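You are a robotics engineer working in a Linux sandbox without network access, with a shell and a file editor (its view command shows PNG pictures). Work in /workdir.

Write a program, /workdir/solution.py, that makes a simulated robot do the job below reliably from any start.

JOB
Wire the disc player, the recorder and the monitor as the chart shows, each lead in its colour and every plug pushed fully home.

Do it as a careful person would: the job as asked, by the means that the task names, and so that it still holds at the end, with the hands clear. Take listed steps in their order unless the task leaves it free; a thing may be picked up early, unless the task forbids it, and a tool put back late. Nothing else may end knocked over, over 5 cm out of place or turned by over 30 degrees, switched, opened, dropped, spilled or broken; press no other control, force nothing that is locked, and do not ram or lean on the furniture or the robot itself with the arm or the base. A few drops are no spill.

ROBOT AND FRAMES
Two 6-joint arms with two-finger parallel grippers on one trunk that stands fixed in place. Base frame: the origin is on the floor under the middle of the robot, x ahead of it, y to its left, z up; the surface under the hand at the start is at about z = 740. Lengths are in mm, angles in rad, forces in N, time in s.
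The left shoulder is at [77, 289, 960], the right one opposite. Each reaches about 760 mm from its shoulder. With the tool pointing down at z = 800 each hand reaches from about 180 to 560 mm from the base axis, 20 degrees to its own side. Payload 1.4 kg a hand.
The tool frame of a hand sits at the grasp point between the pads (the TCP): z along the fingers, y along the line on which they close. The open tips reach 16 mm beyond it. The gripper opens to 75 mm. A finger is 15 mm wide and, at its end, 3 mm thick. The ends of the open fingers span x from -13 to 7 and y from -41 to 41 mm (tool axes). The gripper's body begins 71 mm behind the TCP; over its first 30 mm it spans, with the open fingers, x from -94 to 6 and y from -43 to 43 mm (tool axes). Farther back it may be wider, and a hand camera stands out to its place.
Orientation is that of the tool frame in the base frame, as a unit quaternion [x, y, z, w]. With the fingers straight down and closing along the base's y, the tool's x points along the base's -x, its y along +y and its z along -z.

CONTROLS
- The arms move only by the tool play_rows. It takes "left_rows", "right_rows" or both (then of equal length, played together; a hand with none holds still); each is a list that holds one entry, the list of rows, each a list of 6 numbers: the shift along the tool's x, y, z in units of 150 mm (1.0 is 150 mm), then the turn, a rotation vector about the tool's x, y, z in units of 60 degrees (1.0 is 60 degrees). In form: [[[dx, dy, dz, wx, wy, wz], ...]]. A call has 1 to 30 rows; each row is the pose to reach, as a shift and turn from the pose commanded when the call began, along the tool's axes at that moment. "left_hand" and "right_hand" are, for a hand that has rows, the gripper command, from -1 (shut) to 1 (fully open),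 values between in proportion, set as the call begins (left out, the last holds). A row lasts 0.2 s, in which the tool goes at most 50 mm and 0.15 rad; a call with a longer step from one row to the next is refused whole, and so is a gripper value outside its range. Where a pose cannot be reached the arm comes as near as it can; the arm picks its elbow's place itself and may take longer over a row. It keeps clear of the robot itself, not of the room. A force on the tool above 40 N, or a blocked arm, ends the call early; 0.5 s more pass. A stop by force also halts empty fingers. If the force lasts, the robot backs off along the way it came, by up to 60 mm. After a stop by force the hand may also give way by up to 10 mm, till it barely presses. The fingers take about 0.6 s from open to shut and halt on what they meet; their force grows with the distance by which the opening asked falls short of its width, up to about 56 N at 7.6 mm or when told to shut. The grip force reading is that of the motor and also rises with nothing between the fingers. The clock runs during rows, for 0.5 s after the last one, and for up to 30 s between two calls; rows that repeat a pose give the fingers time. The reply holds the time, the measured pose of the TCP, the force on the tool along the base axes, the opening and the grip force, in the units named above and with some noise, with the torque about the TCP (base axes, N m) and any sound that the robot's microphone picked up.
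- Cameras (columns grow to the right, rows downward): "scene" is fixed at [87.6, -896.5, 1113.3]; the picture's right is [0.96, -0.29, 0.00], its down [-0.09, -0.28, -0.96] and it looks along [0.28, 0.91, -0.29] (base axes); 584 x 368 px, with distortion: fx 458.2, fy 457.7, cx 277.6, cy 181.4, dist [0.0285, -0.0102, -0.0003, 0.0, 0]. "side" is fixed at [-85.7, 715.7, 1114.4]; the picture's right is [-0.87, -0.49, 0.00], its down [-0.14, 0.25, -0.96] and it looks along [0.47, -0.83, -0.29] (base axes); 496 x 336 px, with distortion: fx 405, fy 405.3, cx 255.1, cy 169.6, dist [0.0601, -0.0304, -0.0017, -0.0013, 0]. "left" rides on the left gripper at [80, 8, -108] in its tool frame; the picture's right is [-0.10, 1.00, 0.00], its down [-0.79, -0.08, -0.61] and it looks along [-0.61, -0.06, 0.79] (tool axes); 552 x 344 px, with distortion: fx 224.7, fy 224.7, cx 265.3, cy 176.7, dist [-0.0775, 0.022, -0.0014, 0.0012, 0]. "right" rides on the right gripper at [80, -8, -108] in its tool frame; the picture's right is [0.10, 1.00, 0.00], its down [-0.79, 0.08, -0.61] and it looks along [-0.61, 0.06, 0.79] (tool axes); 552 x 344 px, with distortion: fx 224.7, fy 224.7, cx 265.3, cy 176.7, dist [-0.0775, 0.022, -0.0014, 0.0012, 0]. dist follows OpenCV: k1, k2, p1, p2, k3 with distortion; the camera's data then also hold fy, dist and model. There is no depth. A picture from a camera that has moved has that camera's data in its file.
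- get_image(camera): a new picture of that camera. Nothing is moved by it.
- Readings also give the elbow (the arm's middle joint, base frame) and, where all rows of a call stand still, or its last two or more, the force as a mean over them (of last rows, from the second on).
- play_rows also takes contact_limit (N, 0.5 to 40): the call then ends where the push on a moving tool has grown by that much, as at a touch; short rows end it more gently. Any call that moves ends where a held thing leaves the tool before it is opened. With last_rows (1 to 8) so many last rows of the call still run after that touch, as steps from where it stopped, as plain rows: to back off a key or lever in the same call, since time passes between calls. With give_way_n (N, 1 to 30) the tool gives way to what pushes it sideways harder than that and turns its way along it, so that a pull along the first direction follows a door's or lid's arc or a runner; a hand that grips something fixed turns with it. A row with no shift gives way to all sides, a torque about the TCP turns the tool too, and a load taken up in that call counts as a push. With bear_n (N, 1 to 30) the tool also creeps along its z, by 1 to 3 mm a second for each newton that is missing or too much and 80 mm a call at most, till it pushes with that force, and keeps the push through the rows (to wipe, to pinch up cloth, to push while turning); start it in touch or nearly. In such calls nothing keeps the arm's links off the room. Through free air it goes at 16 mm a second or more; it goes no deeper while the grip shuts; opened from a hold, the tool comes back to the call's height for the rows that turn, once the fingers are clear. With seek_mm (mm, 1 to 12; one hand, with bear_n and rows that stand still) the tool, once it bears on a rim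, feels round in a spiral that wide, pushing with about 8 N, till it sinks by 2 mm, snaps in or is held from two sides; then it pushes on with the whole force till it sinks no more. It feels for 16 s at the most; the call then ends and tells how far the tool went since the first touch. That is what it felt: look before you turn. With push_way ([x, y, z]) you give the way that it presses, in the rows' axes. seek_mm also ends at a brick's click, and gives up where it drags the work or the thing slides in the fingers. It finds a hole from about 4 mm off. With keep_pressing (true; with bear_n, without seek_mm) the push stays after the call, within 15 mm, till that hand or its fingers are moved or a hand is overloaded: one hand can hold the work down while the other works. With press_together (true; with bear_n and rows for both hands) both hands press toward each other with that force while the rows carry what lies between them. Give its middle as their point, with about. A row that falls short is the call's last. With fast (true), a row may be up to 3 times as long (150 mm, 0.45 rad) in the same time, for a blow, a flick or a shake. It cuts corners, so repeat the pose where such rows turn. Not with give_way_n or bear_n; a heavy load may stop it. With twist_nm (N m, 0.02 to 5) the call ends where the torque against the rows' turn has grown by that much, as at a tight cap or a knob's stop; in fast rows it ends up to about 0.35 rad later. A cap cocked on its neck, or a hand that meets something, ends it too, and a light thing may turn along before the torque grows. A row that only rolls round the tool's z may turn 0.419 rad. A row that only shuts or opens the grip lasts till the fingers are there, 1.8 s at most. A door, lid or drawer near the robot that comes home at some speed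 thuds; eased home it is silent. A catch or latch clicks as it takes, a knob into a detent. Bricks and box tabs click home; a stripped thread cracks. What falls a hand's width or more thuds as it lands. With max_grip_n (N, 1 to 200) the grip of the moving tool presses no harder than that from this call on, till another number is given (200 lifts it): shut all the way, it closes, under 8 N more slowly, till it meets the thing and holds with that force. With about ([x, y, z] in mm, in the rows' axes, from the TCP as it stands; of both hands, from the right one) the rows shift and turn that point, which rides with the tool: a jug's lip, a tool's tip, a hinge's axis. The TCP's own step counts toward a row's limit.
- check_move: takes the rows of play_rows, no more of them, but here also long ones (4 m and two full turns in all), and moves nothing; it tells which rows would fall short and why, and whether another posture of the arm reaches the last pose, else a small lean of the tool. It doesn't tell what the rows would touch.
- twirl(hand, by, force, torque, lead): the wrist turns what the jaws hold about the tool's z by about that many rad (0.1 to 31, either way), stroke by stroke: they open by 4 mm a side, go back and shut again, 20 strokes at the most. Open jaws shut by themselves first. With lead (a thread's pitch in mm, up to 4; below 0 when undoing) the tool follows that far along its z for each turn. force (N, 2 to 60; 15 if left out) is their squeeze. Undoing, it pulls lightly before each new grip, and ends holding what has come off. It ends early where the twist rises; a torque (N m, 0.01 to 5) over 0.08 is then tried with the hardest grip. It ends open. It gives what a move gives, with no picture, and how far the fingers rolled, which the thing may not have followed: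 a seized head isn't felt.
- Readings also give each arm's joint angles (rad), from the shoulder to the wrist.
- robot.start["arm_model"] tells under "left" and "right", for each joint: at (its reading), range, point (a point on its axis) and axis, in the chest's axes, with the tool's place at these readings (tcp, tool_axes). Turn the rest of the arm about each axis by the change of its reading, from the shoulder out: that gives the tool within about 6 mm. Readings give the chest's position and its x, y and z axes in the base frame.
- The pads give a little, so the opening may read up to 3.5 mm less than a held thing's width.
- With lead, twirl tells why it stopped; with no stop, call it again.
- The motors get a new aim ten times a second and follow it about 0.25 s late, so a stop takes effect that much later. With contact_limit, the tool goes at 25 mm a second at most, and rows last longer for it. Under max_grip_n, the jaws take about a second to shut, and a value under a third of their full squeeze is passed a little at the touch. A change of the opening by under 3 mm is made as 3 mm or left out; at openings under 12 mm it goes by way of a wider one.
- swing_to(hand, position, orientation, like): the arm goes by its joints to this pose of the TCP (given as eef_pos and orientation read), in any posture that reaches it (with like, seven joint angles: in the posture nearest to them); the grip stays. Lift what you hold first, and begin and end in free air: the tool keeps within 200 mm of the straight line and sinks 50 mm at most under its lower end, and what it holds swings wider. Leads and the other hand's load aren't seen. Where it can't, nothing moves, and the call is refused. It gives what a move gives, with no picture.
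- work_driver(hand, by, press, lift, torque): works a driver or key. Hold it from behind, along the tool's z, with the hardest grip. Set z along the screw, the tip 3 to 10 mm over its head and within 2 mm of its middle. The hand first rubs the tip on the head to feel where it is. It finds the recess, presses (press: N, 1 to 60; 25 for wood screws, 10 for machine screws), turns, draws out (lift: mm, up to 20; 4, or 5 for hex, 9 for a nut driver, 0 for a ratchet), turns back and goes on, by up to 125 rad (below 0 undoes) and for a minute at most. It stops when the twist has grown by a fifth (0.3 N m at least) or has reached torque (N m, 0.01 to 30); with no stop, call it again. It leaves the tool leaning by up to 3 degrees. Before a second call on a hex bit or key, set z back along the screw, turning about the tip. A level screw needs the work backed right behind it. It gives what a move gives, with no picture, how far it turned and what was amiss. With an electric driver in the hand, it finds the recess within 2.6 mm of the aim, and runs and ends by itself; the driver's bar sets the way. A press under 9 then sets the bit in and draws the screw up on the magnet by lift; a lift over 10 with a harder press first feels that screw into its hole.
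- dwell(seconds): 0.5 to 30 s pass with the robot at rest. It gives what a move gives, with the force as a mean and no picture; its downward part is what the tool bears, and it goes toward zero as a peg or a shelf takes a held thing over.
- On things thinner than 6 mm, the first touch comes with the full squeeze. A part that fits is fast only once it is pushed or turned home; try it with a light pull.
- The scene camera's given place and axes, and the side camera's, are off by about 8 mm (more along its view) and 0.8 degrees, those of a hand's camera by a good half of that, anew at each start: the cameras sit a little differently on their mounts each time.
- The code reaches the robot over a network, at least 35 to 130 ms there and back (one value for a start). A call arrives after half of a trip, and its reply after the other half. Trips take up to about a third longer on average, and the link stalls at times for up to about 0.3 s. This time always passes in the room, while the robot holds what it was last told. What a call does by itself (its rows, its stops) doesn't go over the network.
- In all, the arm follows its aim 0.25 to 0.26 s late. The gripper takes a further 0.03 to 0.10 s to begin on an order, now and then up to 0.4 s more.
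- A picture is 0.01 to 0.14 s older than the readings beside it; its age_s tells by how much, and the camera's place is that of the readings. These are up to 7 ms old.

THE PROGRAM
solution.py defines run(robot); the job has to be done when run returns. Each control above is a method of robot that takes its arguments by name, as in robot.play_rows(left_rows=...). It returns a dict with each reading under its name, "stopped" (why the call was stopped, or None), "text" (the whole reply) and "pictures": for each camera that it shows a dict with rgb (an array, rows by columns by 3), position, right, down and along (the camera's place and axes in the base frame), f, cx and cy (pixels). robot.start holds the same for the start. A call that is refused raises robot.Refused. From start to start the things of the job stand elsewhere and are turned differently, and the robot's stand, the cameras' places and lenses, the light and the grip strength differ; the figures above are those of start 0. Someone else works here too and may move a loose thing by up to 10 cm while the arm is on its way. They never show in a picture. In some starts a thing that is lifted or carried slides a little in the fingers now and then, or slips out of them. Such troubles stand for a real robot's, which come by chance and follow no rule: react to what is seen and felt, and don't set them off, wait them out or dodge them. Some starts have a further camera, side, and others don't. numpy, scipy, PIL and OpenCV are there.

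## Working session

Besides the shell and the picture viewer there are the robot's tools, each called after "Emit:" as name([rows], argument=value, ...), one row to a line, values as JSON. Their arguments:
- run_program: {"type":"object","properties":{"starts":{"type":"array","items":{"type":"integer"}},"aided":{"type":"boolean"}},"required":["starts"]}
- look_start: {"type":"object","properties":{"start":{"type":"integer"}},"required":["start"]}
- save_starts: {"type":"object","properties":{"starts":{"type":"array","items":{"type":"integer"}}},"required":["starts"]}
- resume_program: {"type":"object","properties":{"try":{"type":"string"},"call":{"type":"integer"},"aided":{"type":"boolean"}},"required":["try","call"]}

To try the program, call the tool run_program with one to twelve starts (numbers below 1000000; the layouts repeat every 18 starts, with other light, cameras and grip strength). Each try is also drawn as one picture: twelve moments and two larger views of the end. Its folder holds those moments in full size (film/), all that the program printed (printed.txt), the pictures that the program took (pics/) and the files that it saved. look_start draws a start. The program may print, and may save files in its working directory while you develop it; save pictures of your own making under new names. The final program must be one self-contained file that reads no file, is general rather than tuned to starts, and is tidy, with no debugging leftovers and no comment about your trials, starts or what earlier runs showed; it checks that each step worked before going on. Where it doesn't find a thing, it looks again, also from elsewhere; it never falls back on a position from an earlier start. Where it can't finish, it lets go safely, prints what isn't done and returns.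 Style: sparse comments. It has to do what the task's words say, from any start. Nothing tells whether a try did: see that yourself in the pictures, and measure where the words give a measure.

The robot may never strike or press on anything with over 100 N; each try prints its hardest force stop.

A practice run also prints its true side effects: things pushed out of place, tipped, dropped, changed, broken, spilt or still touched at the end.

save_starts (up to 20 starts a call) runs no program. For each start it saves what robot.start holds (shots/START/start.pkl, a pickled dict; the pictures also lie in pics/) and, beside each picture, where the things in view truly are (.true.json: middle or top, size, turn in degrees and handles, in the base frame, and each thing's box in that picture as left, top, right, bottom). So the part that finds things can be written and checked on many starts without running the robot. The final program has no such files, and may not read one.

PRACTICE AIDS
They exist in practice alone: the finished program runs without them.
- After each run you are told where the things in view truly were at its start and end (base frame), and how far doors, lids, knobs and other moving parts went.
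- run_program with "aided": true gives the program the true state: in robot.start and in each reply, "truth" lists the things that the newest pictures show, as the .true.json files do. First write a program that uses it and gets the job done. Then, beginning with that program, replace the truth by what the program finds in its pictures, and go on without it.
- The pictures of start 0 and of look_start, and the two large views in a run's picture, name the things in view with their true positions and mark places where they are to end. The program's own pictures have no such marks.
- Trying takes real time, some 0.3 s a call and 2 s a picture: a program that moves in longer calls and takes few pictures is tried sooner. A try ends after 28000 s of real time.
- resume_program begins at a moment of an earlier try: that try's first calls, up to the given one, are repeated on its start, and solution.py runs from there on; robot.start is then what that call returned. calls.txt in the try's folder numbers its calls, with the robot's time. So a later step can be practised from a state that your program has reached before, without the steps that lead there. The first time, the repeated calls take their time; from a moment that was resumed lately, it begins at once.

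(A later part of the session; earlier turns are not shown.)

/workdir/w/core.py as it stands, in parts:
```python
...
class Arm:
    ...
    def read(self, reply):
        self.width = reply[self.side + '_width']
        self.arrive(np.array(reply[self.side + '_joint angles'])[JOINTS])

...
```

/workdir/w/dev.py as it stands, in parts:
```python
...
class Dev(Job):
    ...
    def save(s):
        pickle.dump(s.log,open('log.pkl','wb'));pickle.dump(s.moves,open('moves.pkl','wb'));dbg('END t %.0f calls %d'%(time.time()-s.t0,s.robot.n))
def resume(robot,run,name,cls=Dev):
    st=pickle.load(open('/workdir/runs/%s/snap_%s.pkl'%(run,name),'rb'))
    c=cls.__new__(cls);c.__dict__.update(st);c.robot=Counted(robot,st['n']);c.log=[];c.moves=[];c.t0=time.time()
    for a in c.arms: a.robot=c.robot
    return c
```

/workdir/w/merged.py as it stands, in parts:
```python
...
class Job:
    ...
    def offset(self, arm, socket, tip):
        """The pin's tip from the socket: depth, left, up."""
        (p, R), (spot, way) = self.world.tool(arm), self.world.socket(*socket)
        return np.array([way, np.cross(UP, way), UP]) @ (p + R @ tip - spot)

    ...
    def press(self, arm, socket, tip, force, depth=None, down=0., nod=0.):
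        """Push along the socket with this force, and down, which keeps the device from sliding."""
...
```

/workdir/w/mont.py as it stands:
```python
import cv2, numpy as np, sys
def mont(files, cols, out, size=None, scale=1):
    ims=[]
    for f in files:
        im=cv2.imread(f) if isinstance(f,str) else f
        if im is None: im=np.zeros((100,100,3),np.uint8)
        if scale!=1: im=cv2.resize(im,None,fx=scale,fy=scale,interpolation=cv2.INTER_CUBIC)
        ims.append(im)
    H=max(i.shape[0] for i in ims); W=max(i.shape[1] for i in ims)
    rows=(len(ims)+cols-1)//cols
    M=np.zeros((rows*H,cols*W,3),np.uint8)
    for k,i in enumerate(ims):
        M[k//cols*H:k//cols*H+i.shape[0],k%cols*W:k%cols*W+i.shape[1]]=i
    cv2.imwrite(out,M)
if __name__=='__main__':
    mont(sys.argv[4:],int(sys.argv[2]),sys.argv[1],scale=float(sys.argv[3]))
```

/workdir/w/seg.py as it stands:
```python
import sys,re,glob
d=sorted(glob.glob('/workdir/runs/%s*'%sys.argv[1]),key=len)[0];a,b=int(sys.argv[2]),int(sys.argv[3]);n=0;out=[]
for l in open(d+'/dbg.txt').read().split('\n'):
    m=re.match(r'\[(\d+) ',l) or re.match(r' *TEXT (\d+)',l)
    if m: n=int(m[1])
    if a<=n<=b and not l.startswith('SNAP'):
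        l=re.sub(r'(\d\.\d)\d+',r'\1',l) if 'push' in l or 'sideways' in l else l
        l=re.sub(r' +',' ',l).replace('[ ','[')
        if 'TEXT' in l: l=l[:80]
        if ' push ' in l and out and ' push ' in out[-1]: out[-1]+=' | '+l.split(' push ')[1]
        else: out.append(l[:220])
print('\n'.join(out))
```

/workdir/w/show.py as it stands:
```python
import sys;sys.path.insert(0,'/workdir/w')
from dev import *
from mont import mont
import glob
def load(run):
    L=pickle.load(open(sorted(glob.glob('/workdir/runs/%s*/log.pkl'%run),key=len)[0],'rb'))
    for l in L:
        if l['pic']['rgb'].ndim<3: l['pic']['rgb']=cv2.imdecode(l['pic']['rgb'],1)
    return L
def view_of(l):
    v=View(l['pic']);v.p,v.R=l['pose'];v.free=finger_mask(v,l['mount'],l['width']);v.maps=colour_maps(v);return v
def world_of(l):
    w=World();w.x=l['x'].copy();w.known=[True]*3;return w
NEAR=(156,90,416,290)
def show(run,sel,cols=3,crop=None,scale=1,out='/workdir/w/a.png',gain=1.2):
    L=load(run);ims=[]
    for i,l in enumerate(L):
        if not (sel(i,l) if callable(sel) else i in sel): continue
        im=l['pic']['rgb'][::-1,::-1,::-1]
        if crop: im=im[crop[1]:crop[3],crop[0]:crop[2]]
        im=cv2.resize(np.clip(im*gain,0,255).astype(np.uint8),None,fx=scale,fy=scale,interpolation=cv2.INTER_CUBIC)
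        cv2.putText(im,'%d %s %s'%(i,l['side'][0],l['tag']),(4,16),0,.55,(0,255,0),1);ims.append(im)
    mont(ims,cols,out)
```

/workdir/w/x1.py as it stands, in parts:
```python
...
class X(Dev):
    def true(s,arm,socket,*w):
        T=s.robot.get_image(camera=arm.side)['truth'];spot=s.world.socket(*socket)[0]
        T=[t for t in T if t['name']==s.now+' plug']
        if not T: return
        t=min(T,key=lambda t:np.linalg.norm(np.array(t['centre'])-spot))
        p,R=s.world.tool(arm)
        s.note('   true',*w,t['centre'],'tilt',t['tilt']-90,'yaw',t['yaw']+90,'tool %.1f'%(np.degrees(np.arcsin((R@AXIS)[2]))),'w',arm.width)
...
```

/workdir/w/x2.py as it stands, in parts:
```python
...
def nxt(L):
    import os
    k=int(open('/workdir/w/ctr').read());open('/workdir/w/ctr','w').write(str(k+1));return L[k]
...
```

Emit:
resume_program(try="031_start2", call=63, aided=true)

```text
start 2: the program ran to its end; ended at 131 s after 12 calls; force stops 0; side effects: av white lead1 a is still touched; picture: runs/034_start2/film.png
truly, at the start (base frame, mm): yellow lead middle [369.0, 351.0, 743.0]; yellow plug middle [453.0, 426.0, 746.0], turned -69.0 degrees; yellow plug middle [482.0, 352.0, 746.0], turned -69.0 degrees; white lead middle [389.0, 83.0, 743.0]; white plug middle [495.0, 107.0, 746.0], turned -99.0 degrees; white plug middle [483.0, 28.0, 746.0], turned -99.0 degrees; red lead middle [365.0, 194.0, 743.0]; red plug middle [471.0, 228.0, 746.0], turned -93.0 degrees; red plug middle [467.0, 148.0, 746.0], turned -93.0 degrees; black lead middle [316.0, 94.0, 744.0]; black plug middle [423.0, 90.0, 747.0], turned -112.0 degrees; black plug middle [391.0, 17.0, 746.0], turned -114.0 degrees; yellow lead middle [379.0, -245.0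, 743.0]; yellow plug middle [467.0, -175.0, 746.0], turned -73.0 degrees; yellow plug middle [491.0, -251.0, 746.0], turned -73.0 degrees; white lead middle [243.0, -94.0, 742.0]
truly, at the end (base frame, mm): yellow lead middle [369.0, 351.0, 743.0]; yellow plug middle [453.0, 426.0, 746.0], turned -69.0 degrees; yellow plug middle [482.0, 352.0, 746.0], turned -69.0 degrees; white lead middle [421.0, 210.0, 757.0]; white plug middle [536.0, 300.0, 785.0], turned -90.0 degrees; white plug middle [459.0, 65.0, 747.0], turned -140.0 degrees; red lead middle [365.0, 194.0, 743.0]; red plug middle [471.0, 228.0, 746.0], turned -93.0 degrees; red plug middle [467.0, 149.0, 747.0], turned -93.0 degrees; black lead middle [315.0, 103.0, 743.0]; black plug middle [426.0, 132.0, 747.0], turned -101.0 degrees; black plug middle [391.0, 17.0, 746.0], turned -114.0 degrees; yellow lead middle [379.0, -245.0, 743.0]; yellow plug middle [467.0, -175.0, 746.0], turned -73.0 degrees; yellow plug middle [491.0, -251.0, 746.0], turned -73.0 degrees; white lead middle [243.0, -94.0, 742.0]
```

Emit:
resume_program(try="031_start2", call=63, aided=true)

```text
start 2: the program ran to its end; ended at 131 s after 12 calls; force stops 0; side effects: av white lead1 a is still touched; picture: runs/035_start2/film.png
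truly, at the start (base frame, mm): yellow lead middle [369.0, 351.0, 743.0]; yellow plug middle [453.0, 426.0, 746.0], turned -69.0 degrees; yellow plug middle [482.0, 352.0, 746.0], turned -69.0 degrees; white lead middle [389.0, 83.0, 743.0]; white plug middle [495.0, 107.0, 746.0], turned -99.0 degrees; white plug middle [483.0, 28.0, 746.0], turned -99.0 degrees; red lead middle [365.0, 194.0, 743.0]; red plug middle [471.0, 228.0, 746.0], turned -93.0 degrees; red plug middle [467.0, 148.0, 746.0], turned -93.0 degrees; black lead middle [316.0, 94.0, 744.0]; black plug middle [423.0, 90.0, 747.0], turned -112.0 degrees; black plug middle [391.0, 17.0, 746.0], turned -114.0 degrees; yellow lead middle [379.0, -245.0, 743.0]; yellow plug middle [467.0, -175.0, 746.0], turned -73.0 degrees; yellow plug middle [491.0, -251.0, 746.0], turned -73.0 degrees; white lead middle [243.0, -94.0, 742.0]
truly, at the end (base frame, mm): yellow lead middle [369.0, 351.0, 743.0]; yellow plug middle [453.0, 426.0, 746.0], turned -69.0 degrees; yellow plug middle [482.0, 352.0, 746.0], turned -69.0 degrees; white lead middle [421.0, 210.0, 757.0]; white plug middle [536.0, 300.0, 785.0], turned -90.0 degrees; white plug middle [459.0, 65.0, 747.0], turned -140.0 degrees; red lead middle [365.0, 194.0, 743.0]; red plug middle [471.0, 228.0, 746.0], turned -93.0 degrees; red plug middle [467.0, 149.0, 747.0], turned -93.0 degrees; black lead middle [315.0, 103.0, 743.0]; black plug middle [426.0, 132.0, 747.0], turned -101.0 degrees; black plug middle [391.0, 17.0, 746.0], turned -114.0 degrees; yellow lead middle [379.0, -245.0, 743.0]; yellow plug middle [467.0, -175.0, 746.0], turned -73.0 degrees; yellow plug middle [491.0, -251.0, 746.0], turned -73.0 degrees; white lead middle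 [243.0, -94.0, 742.0]
```

```bash
cd /workdir; cat runs/03[45]*/dbg.txt | grep -E "RAMP|true|stopped" | sed -E 's/^\[[0-9]+ #-?[0-9]+\]//; s/ +/ /g' | cut -c1-200
```

```text
 RAMP none depth 5.9
 true F 11 D 0.0 [ 7.3 -0.3 1.5] spring [28. -0.7 -1.9] [ 21. 399. 7.] [531.0, 300.0, 785.0] tilt -1 yaw 0.0 tool -0.1 w 11.4
 true F 13 D 0.0 [ 7. -0.3 1.7] spring [30. -0.7 -1.7] [ 21. 405. 6.] [531.0, 300.0, 785.0] tilt -1 yaw 0.0 tool -0.0 w 11.4
 true F 15 D 0.0 [ 7.7 -0.3 1.8] spring [27.6 -0.8 -1.9] [ 21. 292. 9.] [532.0, 300.0, 785.0] tilt -1 yaw 0.0 tool -0.1 w 11.4
 true F 17 D 0.0 [11.6 -0.3 2.7] spring [22.3 -0.8 -1.4] [ 23. 124. 14.] SNAP [536.0, 300.0, 785.0] tilt 0 yaw 0.0 tool 0.4 w 11.4
 RAMP half depth 5.9
 true F 11 D 0.0 [ 7.3 -0.3 1.5] spring [28. -0.7 -1.9] [ 21. 399. 7.] [531.0, 300.0, 785.0] tilt -1 yaw 0.0 tool -0.1 w 11.4
 true F 13 D 1.0 [ 6.6 -0.3 1.5] spring [30. -0.7 -2.8] [ 21. 402. 6.] [531.0, 300.0, 785.0] tilt -1 yaw 0.0 tool -0.1 w 11.4
 true F 15 D 2.0 [ 7.2 -0.3 1.7] spring [30.3 -0.7 -3.7] [ 21. 363. 8.] [532.0, 300.0, 785.0] tilt -1 yaw 0.0 tool 0.0 w 11.4
 true F 17 D 3.0 [10.6 -0.3 1.7] spring [25.6 -0.8 -3.9] [ 22. 215. 12.] SNAP [536.0, 300.0, 785.0] tilt 0 yaw 0.0 tool 0.5 w 11.4
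```

```bash
cd /workdir/w; ls ../runs/031_start4 | grep snap_s | tr '\n' ' '; cat >> x2.py <<'E'
def light(robot,run,snap,name):
    c=resume(robot,run,snap,X);side,socket,tip=c.args;arm=c.arms[side=='right']
    def grip(n): arm.read(c.robot.play_rows(**{side+'_rows':[[[0]*6]*4],side+'_hand':-1.},max_grip_n=n))
    def P(F,**k):
        f,_=c.press(arm,socket,tip,F,**k);c.true(arm,socket,name,F,k,f,'SNAP'*arm.snapped)
    c.true(arm,socket,name)
    if name=='light':
        P(5);grip(8);P(5);P(7);P(9);grip(4);P(5);P(7);grip(200);P(9)
    if name=='nod':
        for nod in (-.05,-.1,-.15,-.2,-.1,0): P(9,nod=nod)
    depth=c.offset(arm,socket,tip)[0]-3
    for F in range(11,28,2):
        P(F,depth=depth)
        if arm.snapped: break
    c.save()
E
echo 0 > ctr; S=$(ls ../runs/031_start4 | grep snap_s | sed 's/snap_s//; s/.pkl//' | sort -n | sed -n 2p); echo $S; cat > ../solution.py <<E
import sys; sys.path.insert(0,'/workdir/w')
from x2 import *
def run(robot):
    light(robot,'031_start4','s$S',nxt(['light','nod']))
E
```

```text
snap_s139.pkl snap_s205.pkl snap_s263.pkl snap_s554.pkl snap_s596.pkl snap_s64.pkl 139
```

Emit:
resume_program(try="031_start4", call=139, aided=true)

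```text
start 4: the program ran to its end; ended at 258 s after 36 calls; force stops 0; side effects: av yellow lead4 b is still touched; picture: runs/036_start4/film.png
truly, at the start (base frame, mm): yellow lead middle [244.0, 364.0, 743.0]; yellow plug middle [337.0, 427.0, 746.0], turned -77.0 degrees; yellow plug middle [355.0, 349.0, 746.0], turned -77.0 degrees; white lead middle [241.0, 61.0, 743.0]; white plug middle [347.0, 88.0, 747.0], turned -97.0 degrees; white plug middle [337.0, 8.0, 746.0], turned -97.0 degrees; red lead middle [285.0, 204.0, 743.0]; red plug middle [361.0, 287.0, 746.0], turned -63.0 degrees; red plug middle [397.0, 216.0, 746.0], turned -63.0 degrees; black lead middle [349.0, 118.0, 743.0]; black plug middle [456.0, 123.0, 746.0], turned -109.0 degrees; black plug middle [430.0, 47.0, 746.0], turned -109.0 degrees; yellow lead middle [266.0, -244.0, 743.0]; yellow plug middle [377.0, -226.0, 746.0], turned -102.0 degrees; yellow plug middle [361.0, -304.0, 746.0], turned -102.0 degrees; white lead middle [234.0, -81.0, 743.0]
truly, at the end (base frame, mm): yellow lead middle [244.0, 364.0, 743.0]; yellow plug middle [337.0, 427.0, 746.0], turned -77.0 degrees; yellow plug middle [355.0, 349.0, 746.0], turned -77.0 degrees; white lead middle [241.0, 61.0, 743.0]; white plug middle [347.0, 88.0, 747.0], turned -97.0 degrees; white plug middle [337.0, 8.0, 747.0], turned -97.0 degrees; red lead middle [285.0, 204.0, 743.0]; red plug middle [361.0, 287.0, 746.0], turned -63.0 degrees; red plug middle [397.0, 216.0, 746.0], turned -63.0 degrees; black lead middle [349.0, 118.0, 743.0]; black plug middle [456.0, 123.0, 746.0], turned -109.0 degrees; black plug middle [430.0, 47.0, 746.0], turned -109.0 degrees; yellow lead middle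 [405.0, -95.0, 770.0]; yellow plug middle [486.0, 16.0, 785.0], turned -90.0 degrees; yellow plug middle [496.0, -209.0, 788.0], turned -94.0 degrees; white lead middle [238.0, -80.0, 743.0]
```

Emit:
resume_program(try="031_start4", call=139, aided=true)

```text
start 4: the program ran to its end; ended at 239 s after 15 calls; force stops 0; side effects: av yellow lead4 b is still touched; picture: runs/037_start4/film.png
truly, at the start (base frame, mm): yellow lead middle [244.0, 364.0, 743.0]; yellow plug middle [337.0, 427.0, 746.0], turned -77.0 degrees; yellow plug middle [355.0, 349.0, 746.0], turned -77.0 degrees; white lead middle [241.0, 61.0, 743.0]; white plug middle [347.0, 88.0, 747.0], turned -97.0 degrees; white plug middle [337.0, 8.0, 746.0], turned -97.0 degrees; red lead middle [285.0, 204.0, 743.0]; red plug middle [361.0, 287.0, 746.0], turned -63.0 degrees; red plug middle [397.0, 216.0, 746.0], turned -63.0 degrees; black lead middle [349.0, 118.0, 743.0]; black plug middle [456.0, 123.0, 746.0], turned -109.0 degrees; black plug middle [430.0, 47.0, 746.0], turned -109.0 degrees; yellow lead middle [266.0, -244.0, 743.0]; yellow plug middle [377.0, -226.0, 746.0], turned -102.0 degrees; yellow plug middle [361.0, -304.0, 746.0], turned -102.0 degrees; white lead middle [234.0, -81.0, 743.0]
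truly, at the end (base frame, mm): yellow lead middle [244.0, 364.0, 743.0]; yellow plug middle [337.0, 427.0, 746.0], turned -77.0 degrees; yellow plug middle [355.0, 349.0, 746.0], turned -77.0 degrees; white lead middle [241.0, 61.0, 743.0]; white plug middle [347.0, 88.0, 747.0], turned -97.0 degrees; white plug middle [337.0, 8.0, 747.0], turned -97.0 degrees; red lead middle [285.0, 204.0, 743.0]; red plug middle [361.0, 287.0, 746.0], turned -63.0 degrees; red plug middle [397.0, 216.0, 746.0], turned -63.0 degrees; black lead middle [349.0, 118.0, 743.0]; black plug middle [456.0, 123.0, 746.0], turned -109.0 degrees; black plug middle [430.0, 47.0, 746.0], turned -109.0 degrees; yellow lead middle [405.0, -99.0, 768.0]; yellow plug middle [486.0, 16.0, 785.0], turned -90.0 degrees; yellow plug middle [491.0, -218.0, 786.0], turned -94.0 degrees; white lead middle [238.0, -80.0, 743.0]
```

```bash
cd /workdir; cat runs/03[67]*/dbg.txt | grep -E "RAMP|true|stopped" | sed -E 's/^\[[0-9]+ #-?[0-9]+\]//; s/ +/ /g; s/\{.depth[^}]*\}//' | cut -c1-200
```

```text
 true light [483.0, -217.0, 789.0] tilt -9 yaw -6.0 tool -0.2 w 11.7
 true light 5 {} [ 4. 0.7 -1.2] [483.0, -217.0, 789.0] tilt -9 yaw -6.0 tool -0.4 w 11.7
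 true light 5 {} [ 3.7 0.7 -2.1] [483.0, -217.0, 789.0] tilt -8 yaw -5.0 tool -0.8 w 12.0
 true light 7 {} [ 3.3 0.8 -2. ] [483.0, -217.0, 789.0] tilt -8 yaw -5.0 tool -0.7 w 12.0
 true light 9 {} [ 4. 1. -0.6] [483.0, -217.0, 789.0] tilt -8 yaw -5.0 tool -0.4 w 12.0
 true light 5 {} [ 4.1 0.7 -1.8] [483.0, -217.0, 789.0] tilt -8 yaw -5.0 tool -0.7 w 12.0
 true light 7 {} [ 4.1 0.9 -1.4] [483.0, -217.0, 788.0] tilt -8 yaw -5.0 tool -0.6 w 12.0
 true light 9 {} [ 3.7 1. -1.3] [483.0, -217.0, 788.0] tilt -8 yaw -5.0 tool -0.5 w 11.7
 true light 11  [ 4. 0.4 -0.9] [483.0, -217.0, 788.0] tilt -8 yaw -5.0 tool -0.4 w 11.7
 true light 13  [ 3.5 0.4 -0.8] [483.0, -217.0, 788.0] tilt -8 yaw -5.0 tool -0.4 w 11.7
 true light 15  [ 3.3 0.4 -0.6] [483.0, -217.0, 788.0] tilt -8 yaw -5.0 tool -0.3 w 11.7
 true light 17  [ 3.1 0.5 -0.4] [483.0, -217.0, 788.0] tilt -8 yaw -5.0 tool -0.2 w 11.7
 true light 19  [3.7 0.9 0.4] [483.0, -217.0, 788.0] tilt -8 yaw -5.0 tool 0.1 w 11.7
 TEXT 168 stopped in row 2 (right hand): the arm was blocked; the commanded pose is now the measured one ['stopped in row 2 (right hand): the arm was blocked; the commanded pose is now the measured on
 true light 21  [ 7.3 1.5 -0.3] [483.0, -217.0, 788.0] tilt -8 yaw -5.0 tool -0.4 w 11.7
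 TEXT 170 stopped in row 7 (right hand): the arm was blocked; the commanded pose is now the measured one ['stopped in row 7 (right hand): the arm was blocked; the commanded pose is now the measured on
 true light 23  [ 7. 0.6 -0.5] [483.0, -217.0, 788.0] tilt -8 yaw -5.0 tool -0.5 w 11.7
 TEXT 172 stopped in row 8 (right hand): the arm was blocked; the commanded pose is now the measured one ['stopped in row 8 (right hand): the arm was blocked; the commanded pose is now the measured on
 true light 25  [ 6.8 1.3 -0.6] [483.0, -217.0, 788.0] tilt -8 yaw -5.0 tool -0.5 w 11.7
 TEXT 174 stopped in row 8 (right hand): the arm was blocked; the commanded pose is now the measured one ['stopped in row 8 (right hand): the arm was blocked; the commanded pose is now the measured on
 true light 27  [19.8 9. 3. ] [496.0, -209.0, 789.0] tilt -5 yaw -4.0 tool 2.4 w 11.7
 true nod [483.0, -217.0, 789.0] tilt -9 yaw -6.0 tool -0.2 w 11.7
 true nod 9 {'nod': -0.05} [ 5. 0.7 -0.6] [483.0, -217.0, 788.0] tilt -8 yaw -5.0 tool 1.0 w 11.7
 true nod 9 {'nod': -0.1} [ 6.8 1.2 -0.2] [485.0, -218.0, 787.0] tilt -5 yaw -4.0 tool 3.9 w 11.7
 true nod 9 {'nod': -0.15} [ 8.7 0.5 -0.4] [487.0, -218.0, 786.0] tilt -2 yaw -4.0 tool 6.8 w 11.7
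 true nod 9 {'nod': -0.2} [12. 0.2 -0.1] SNAP [491.0, -218.0, 784.0] tilt 1 yaw -3.0 tool 9.9 w 11.7
 true nod 9 {'nod': -0.1} [11.6 0.4 -0.4] SNAP [491.0, -218.0, 786.0] tilt -2 yaw -4.0 tool 6.5 w 11.7
 true nod 9 {'nod': 0} [12.2 0.5 -3.5] SNAP [491.0, -218.0, 786.0] tilt -3 yaw -4.0 tool 0.7 w 11.7
 true nod 11  [12.1 1.2 -3.1] SNAP [491.0, -218.0, 786.0] tilt -3 yaw -4.0 tool 0.8 w 11.7
```

```bash
cd /workdir/w; python3 seg.py 031_start6 300 330 | cut -c1-200 | head -24; python3 - <<'E'
from show import *
L=load('031_start6')
print([(i,l['n'],l['tag']) for i,l in enumerate(L) if 300<l['n']<330])
idx=[i for i,l in enumerate(L) if 300<l['n']<330][:6]
show('031_start6',idx,cols=3,crop=(60,20,500,330))
for i in range(0,len(L),25):
    print(i,L[i]['n'],L[i]['x'][:9].round(2).tolist())
E
```

```text
[300 #48] push 14 4.0 [8.2 0.6 1.5]  | 16 6.3 [8. 0.6 0.5] 
 TEXT 302 None ['heard: snap']
[302 #48] push 18 8.6 [12. 0.1 1.4] SNAP
[303 #48] RESULT (0, 'VIDEO OUT') heard
[307 #49] refind [<yellow 397 198 -52° w0.70>, <yellow 515 -61 114° w0.15>]
[307 #49] next connect <yellow 397 198 -52° w4.48> False left [0. 28.] ((1, 'VIDEO IN'),)
[309 #50] seen [<yellow 396 197 -50° w0.72>]
[309 #50] shift [3.6 8.2 0. ]
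[313 #51] seen [<yellow 393 197 -53° w0.46>]
[313 #51] fouling 0
[315 #51] held [-0.4 1.7 11. ] 11.5
[320 #52] tip 1.5
[323 #53] move left [505.8 162.9 796.8] err [-13.9 2.8 -5.9]
[325 #54] peck [-23.7 1.4 -15.3]
[326 #54] true [516.0, 180.0, 773.0] tilt -14 yaw -4.0 tool -6.7 w 11.5
[330 #54] aim [-2.5 1.2 4. ] [-3.7 -0.4 1.7] [-3.3 -0.5 -0.7] [-3.1 -0.1 1. ]
[(49, 307, 'scan'), (50, 309, 'locate'), (51, 313, 'locate'), (52, 320, 'check_grip'), (53, 322, 'sight_panel'), (54, 324, 'plug_in')]
0 3 [559.32, 323.4, -0.05, 573.03, 156.75, -0.05, 526.42, -238.84, -0.07]
25 99 [538.3, 330.32, -0.03, 557.16, 164.12, -0.03, 520.59, -231.51, -0.03]
50 309 [539.07, 327.17, -0.03, 557.15, 161.62, -0.03, 520.22, -234.41, -0.03]
75 624 [537.77, 328.4, -0.02, 557.24, 159.74, -0.03, 523.67, -237.01, -0.03]
100 844 [538.95, 326.05, -0.03, 557.47, 159.6, -0.03, 522.11, -235.65, -0.03]
125 1094 [537.96, 326.26, -0.03, 557.31, 159.66, -0.03, 521.48, -236.49, -0.03]
150 1305 [564.54, 320.14, 0.06, 533.6, 178.72, -0.23, 525.11, -237.84, -0.03]
175 1493 [586.01, 316.75, 0.14, 533.83, 177.54, -0.24, 521.83, -237.45, -0.04]
200 1650 [586.23, 315.96, 0.14, 533.41, 177.06, -0.25, 519.5, -238.17, -0.05]
225 1801 [585.13, 313.51, 0.14, 532.57, 175.11, -0.24, 521.06, -239.12, -0.04]
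250 2032 [585.65, 314.69, 0.14, 533.05, 177.49, -0.25, 520.55, -237.3, -0.04]
275 2181 [585.69, 313.88, 0.14, 532.22, 175.86, -0.25, 518.74, -238.76, -0.04]
```

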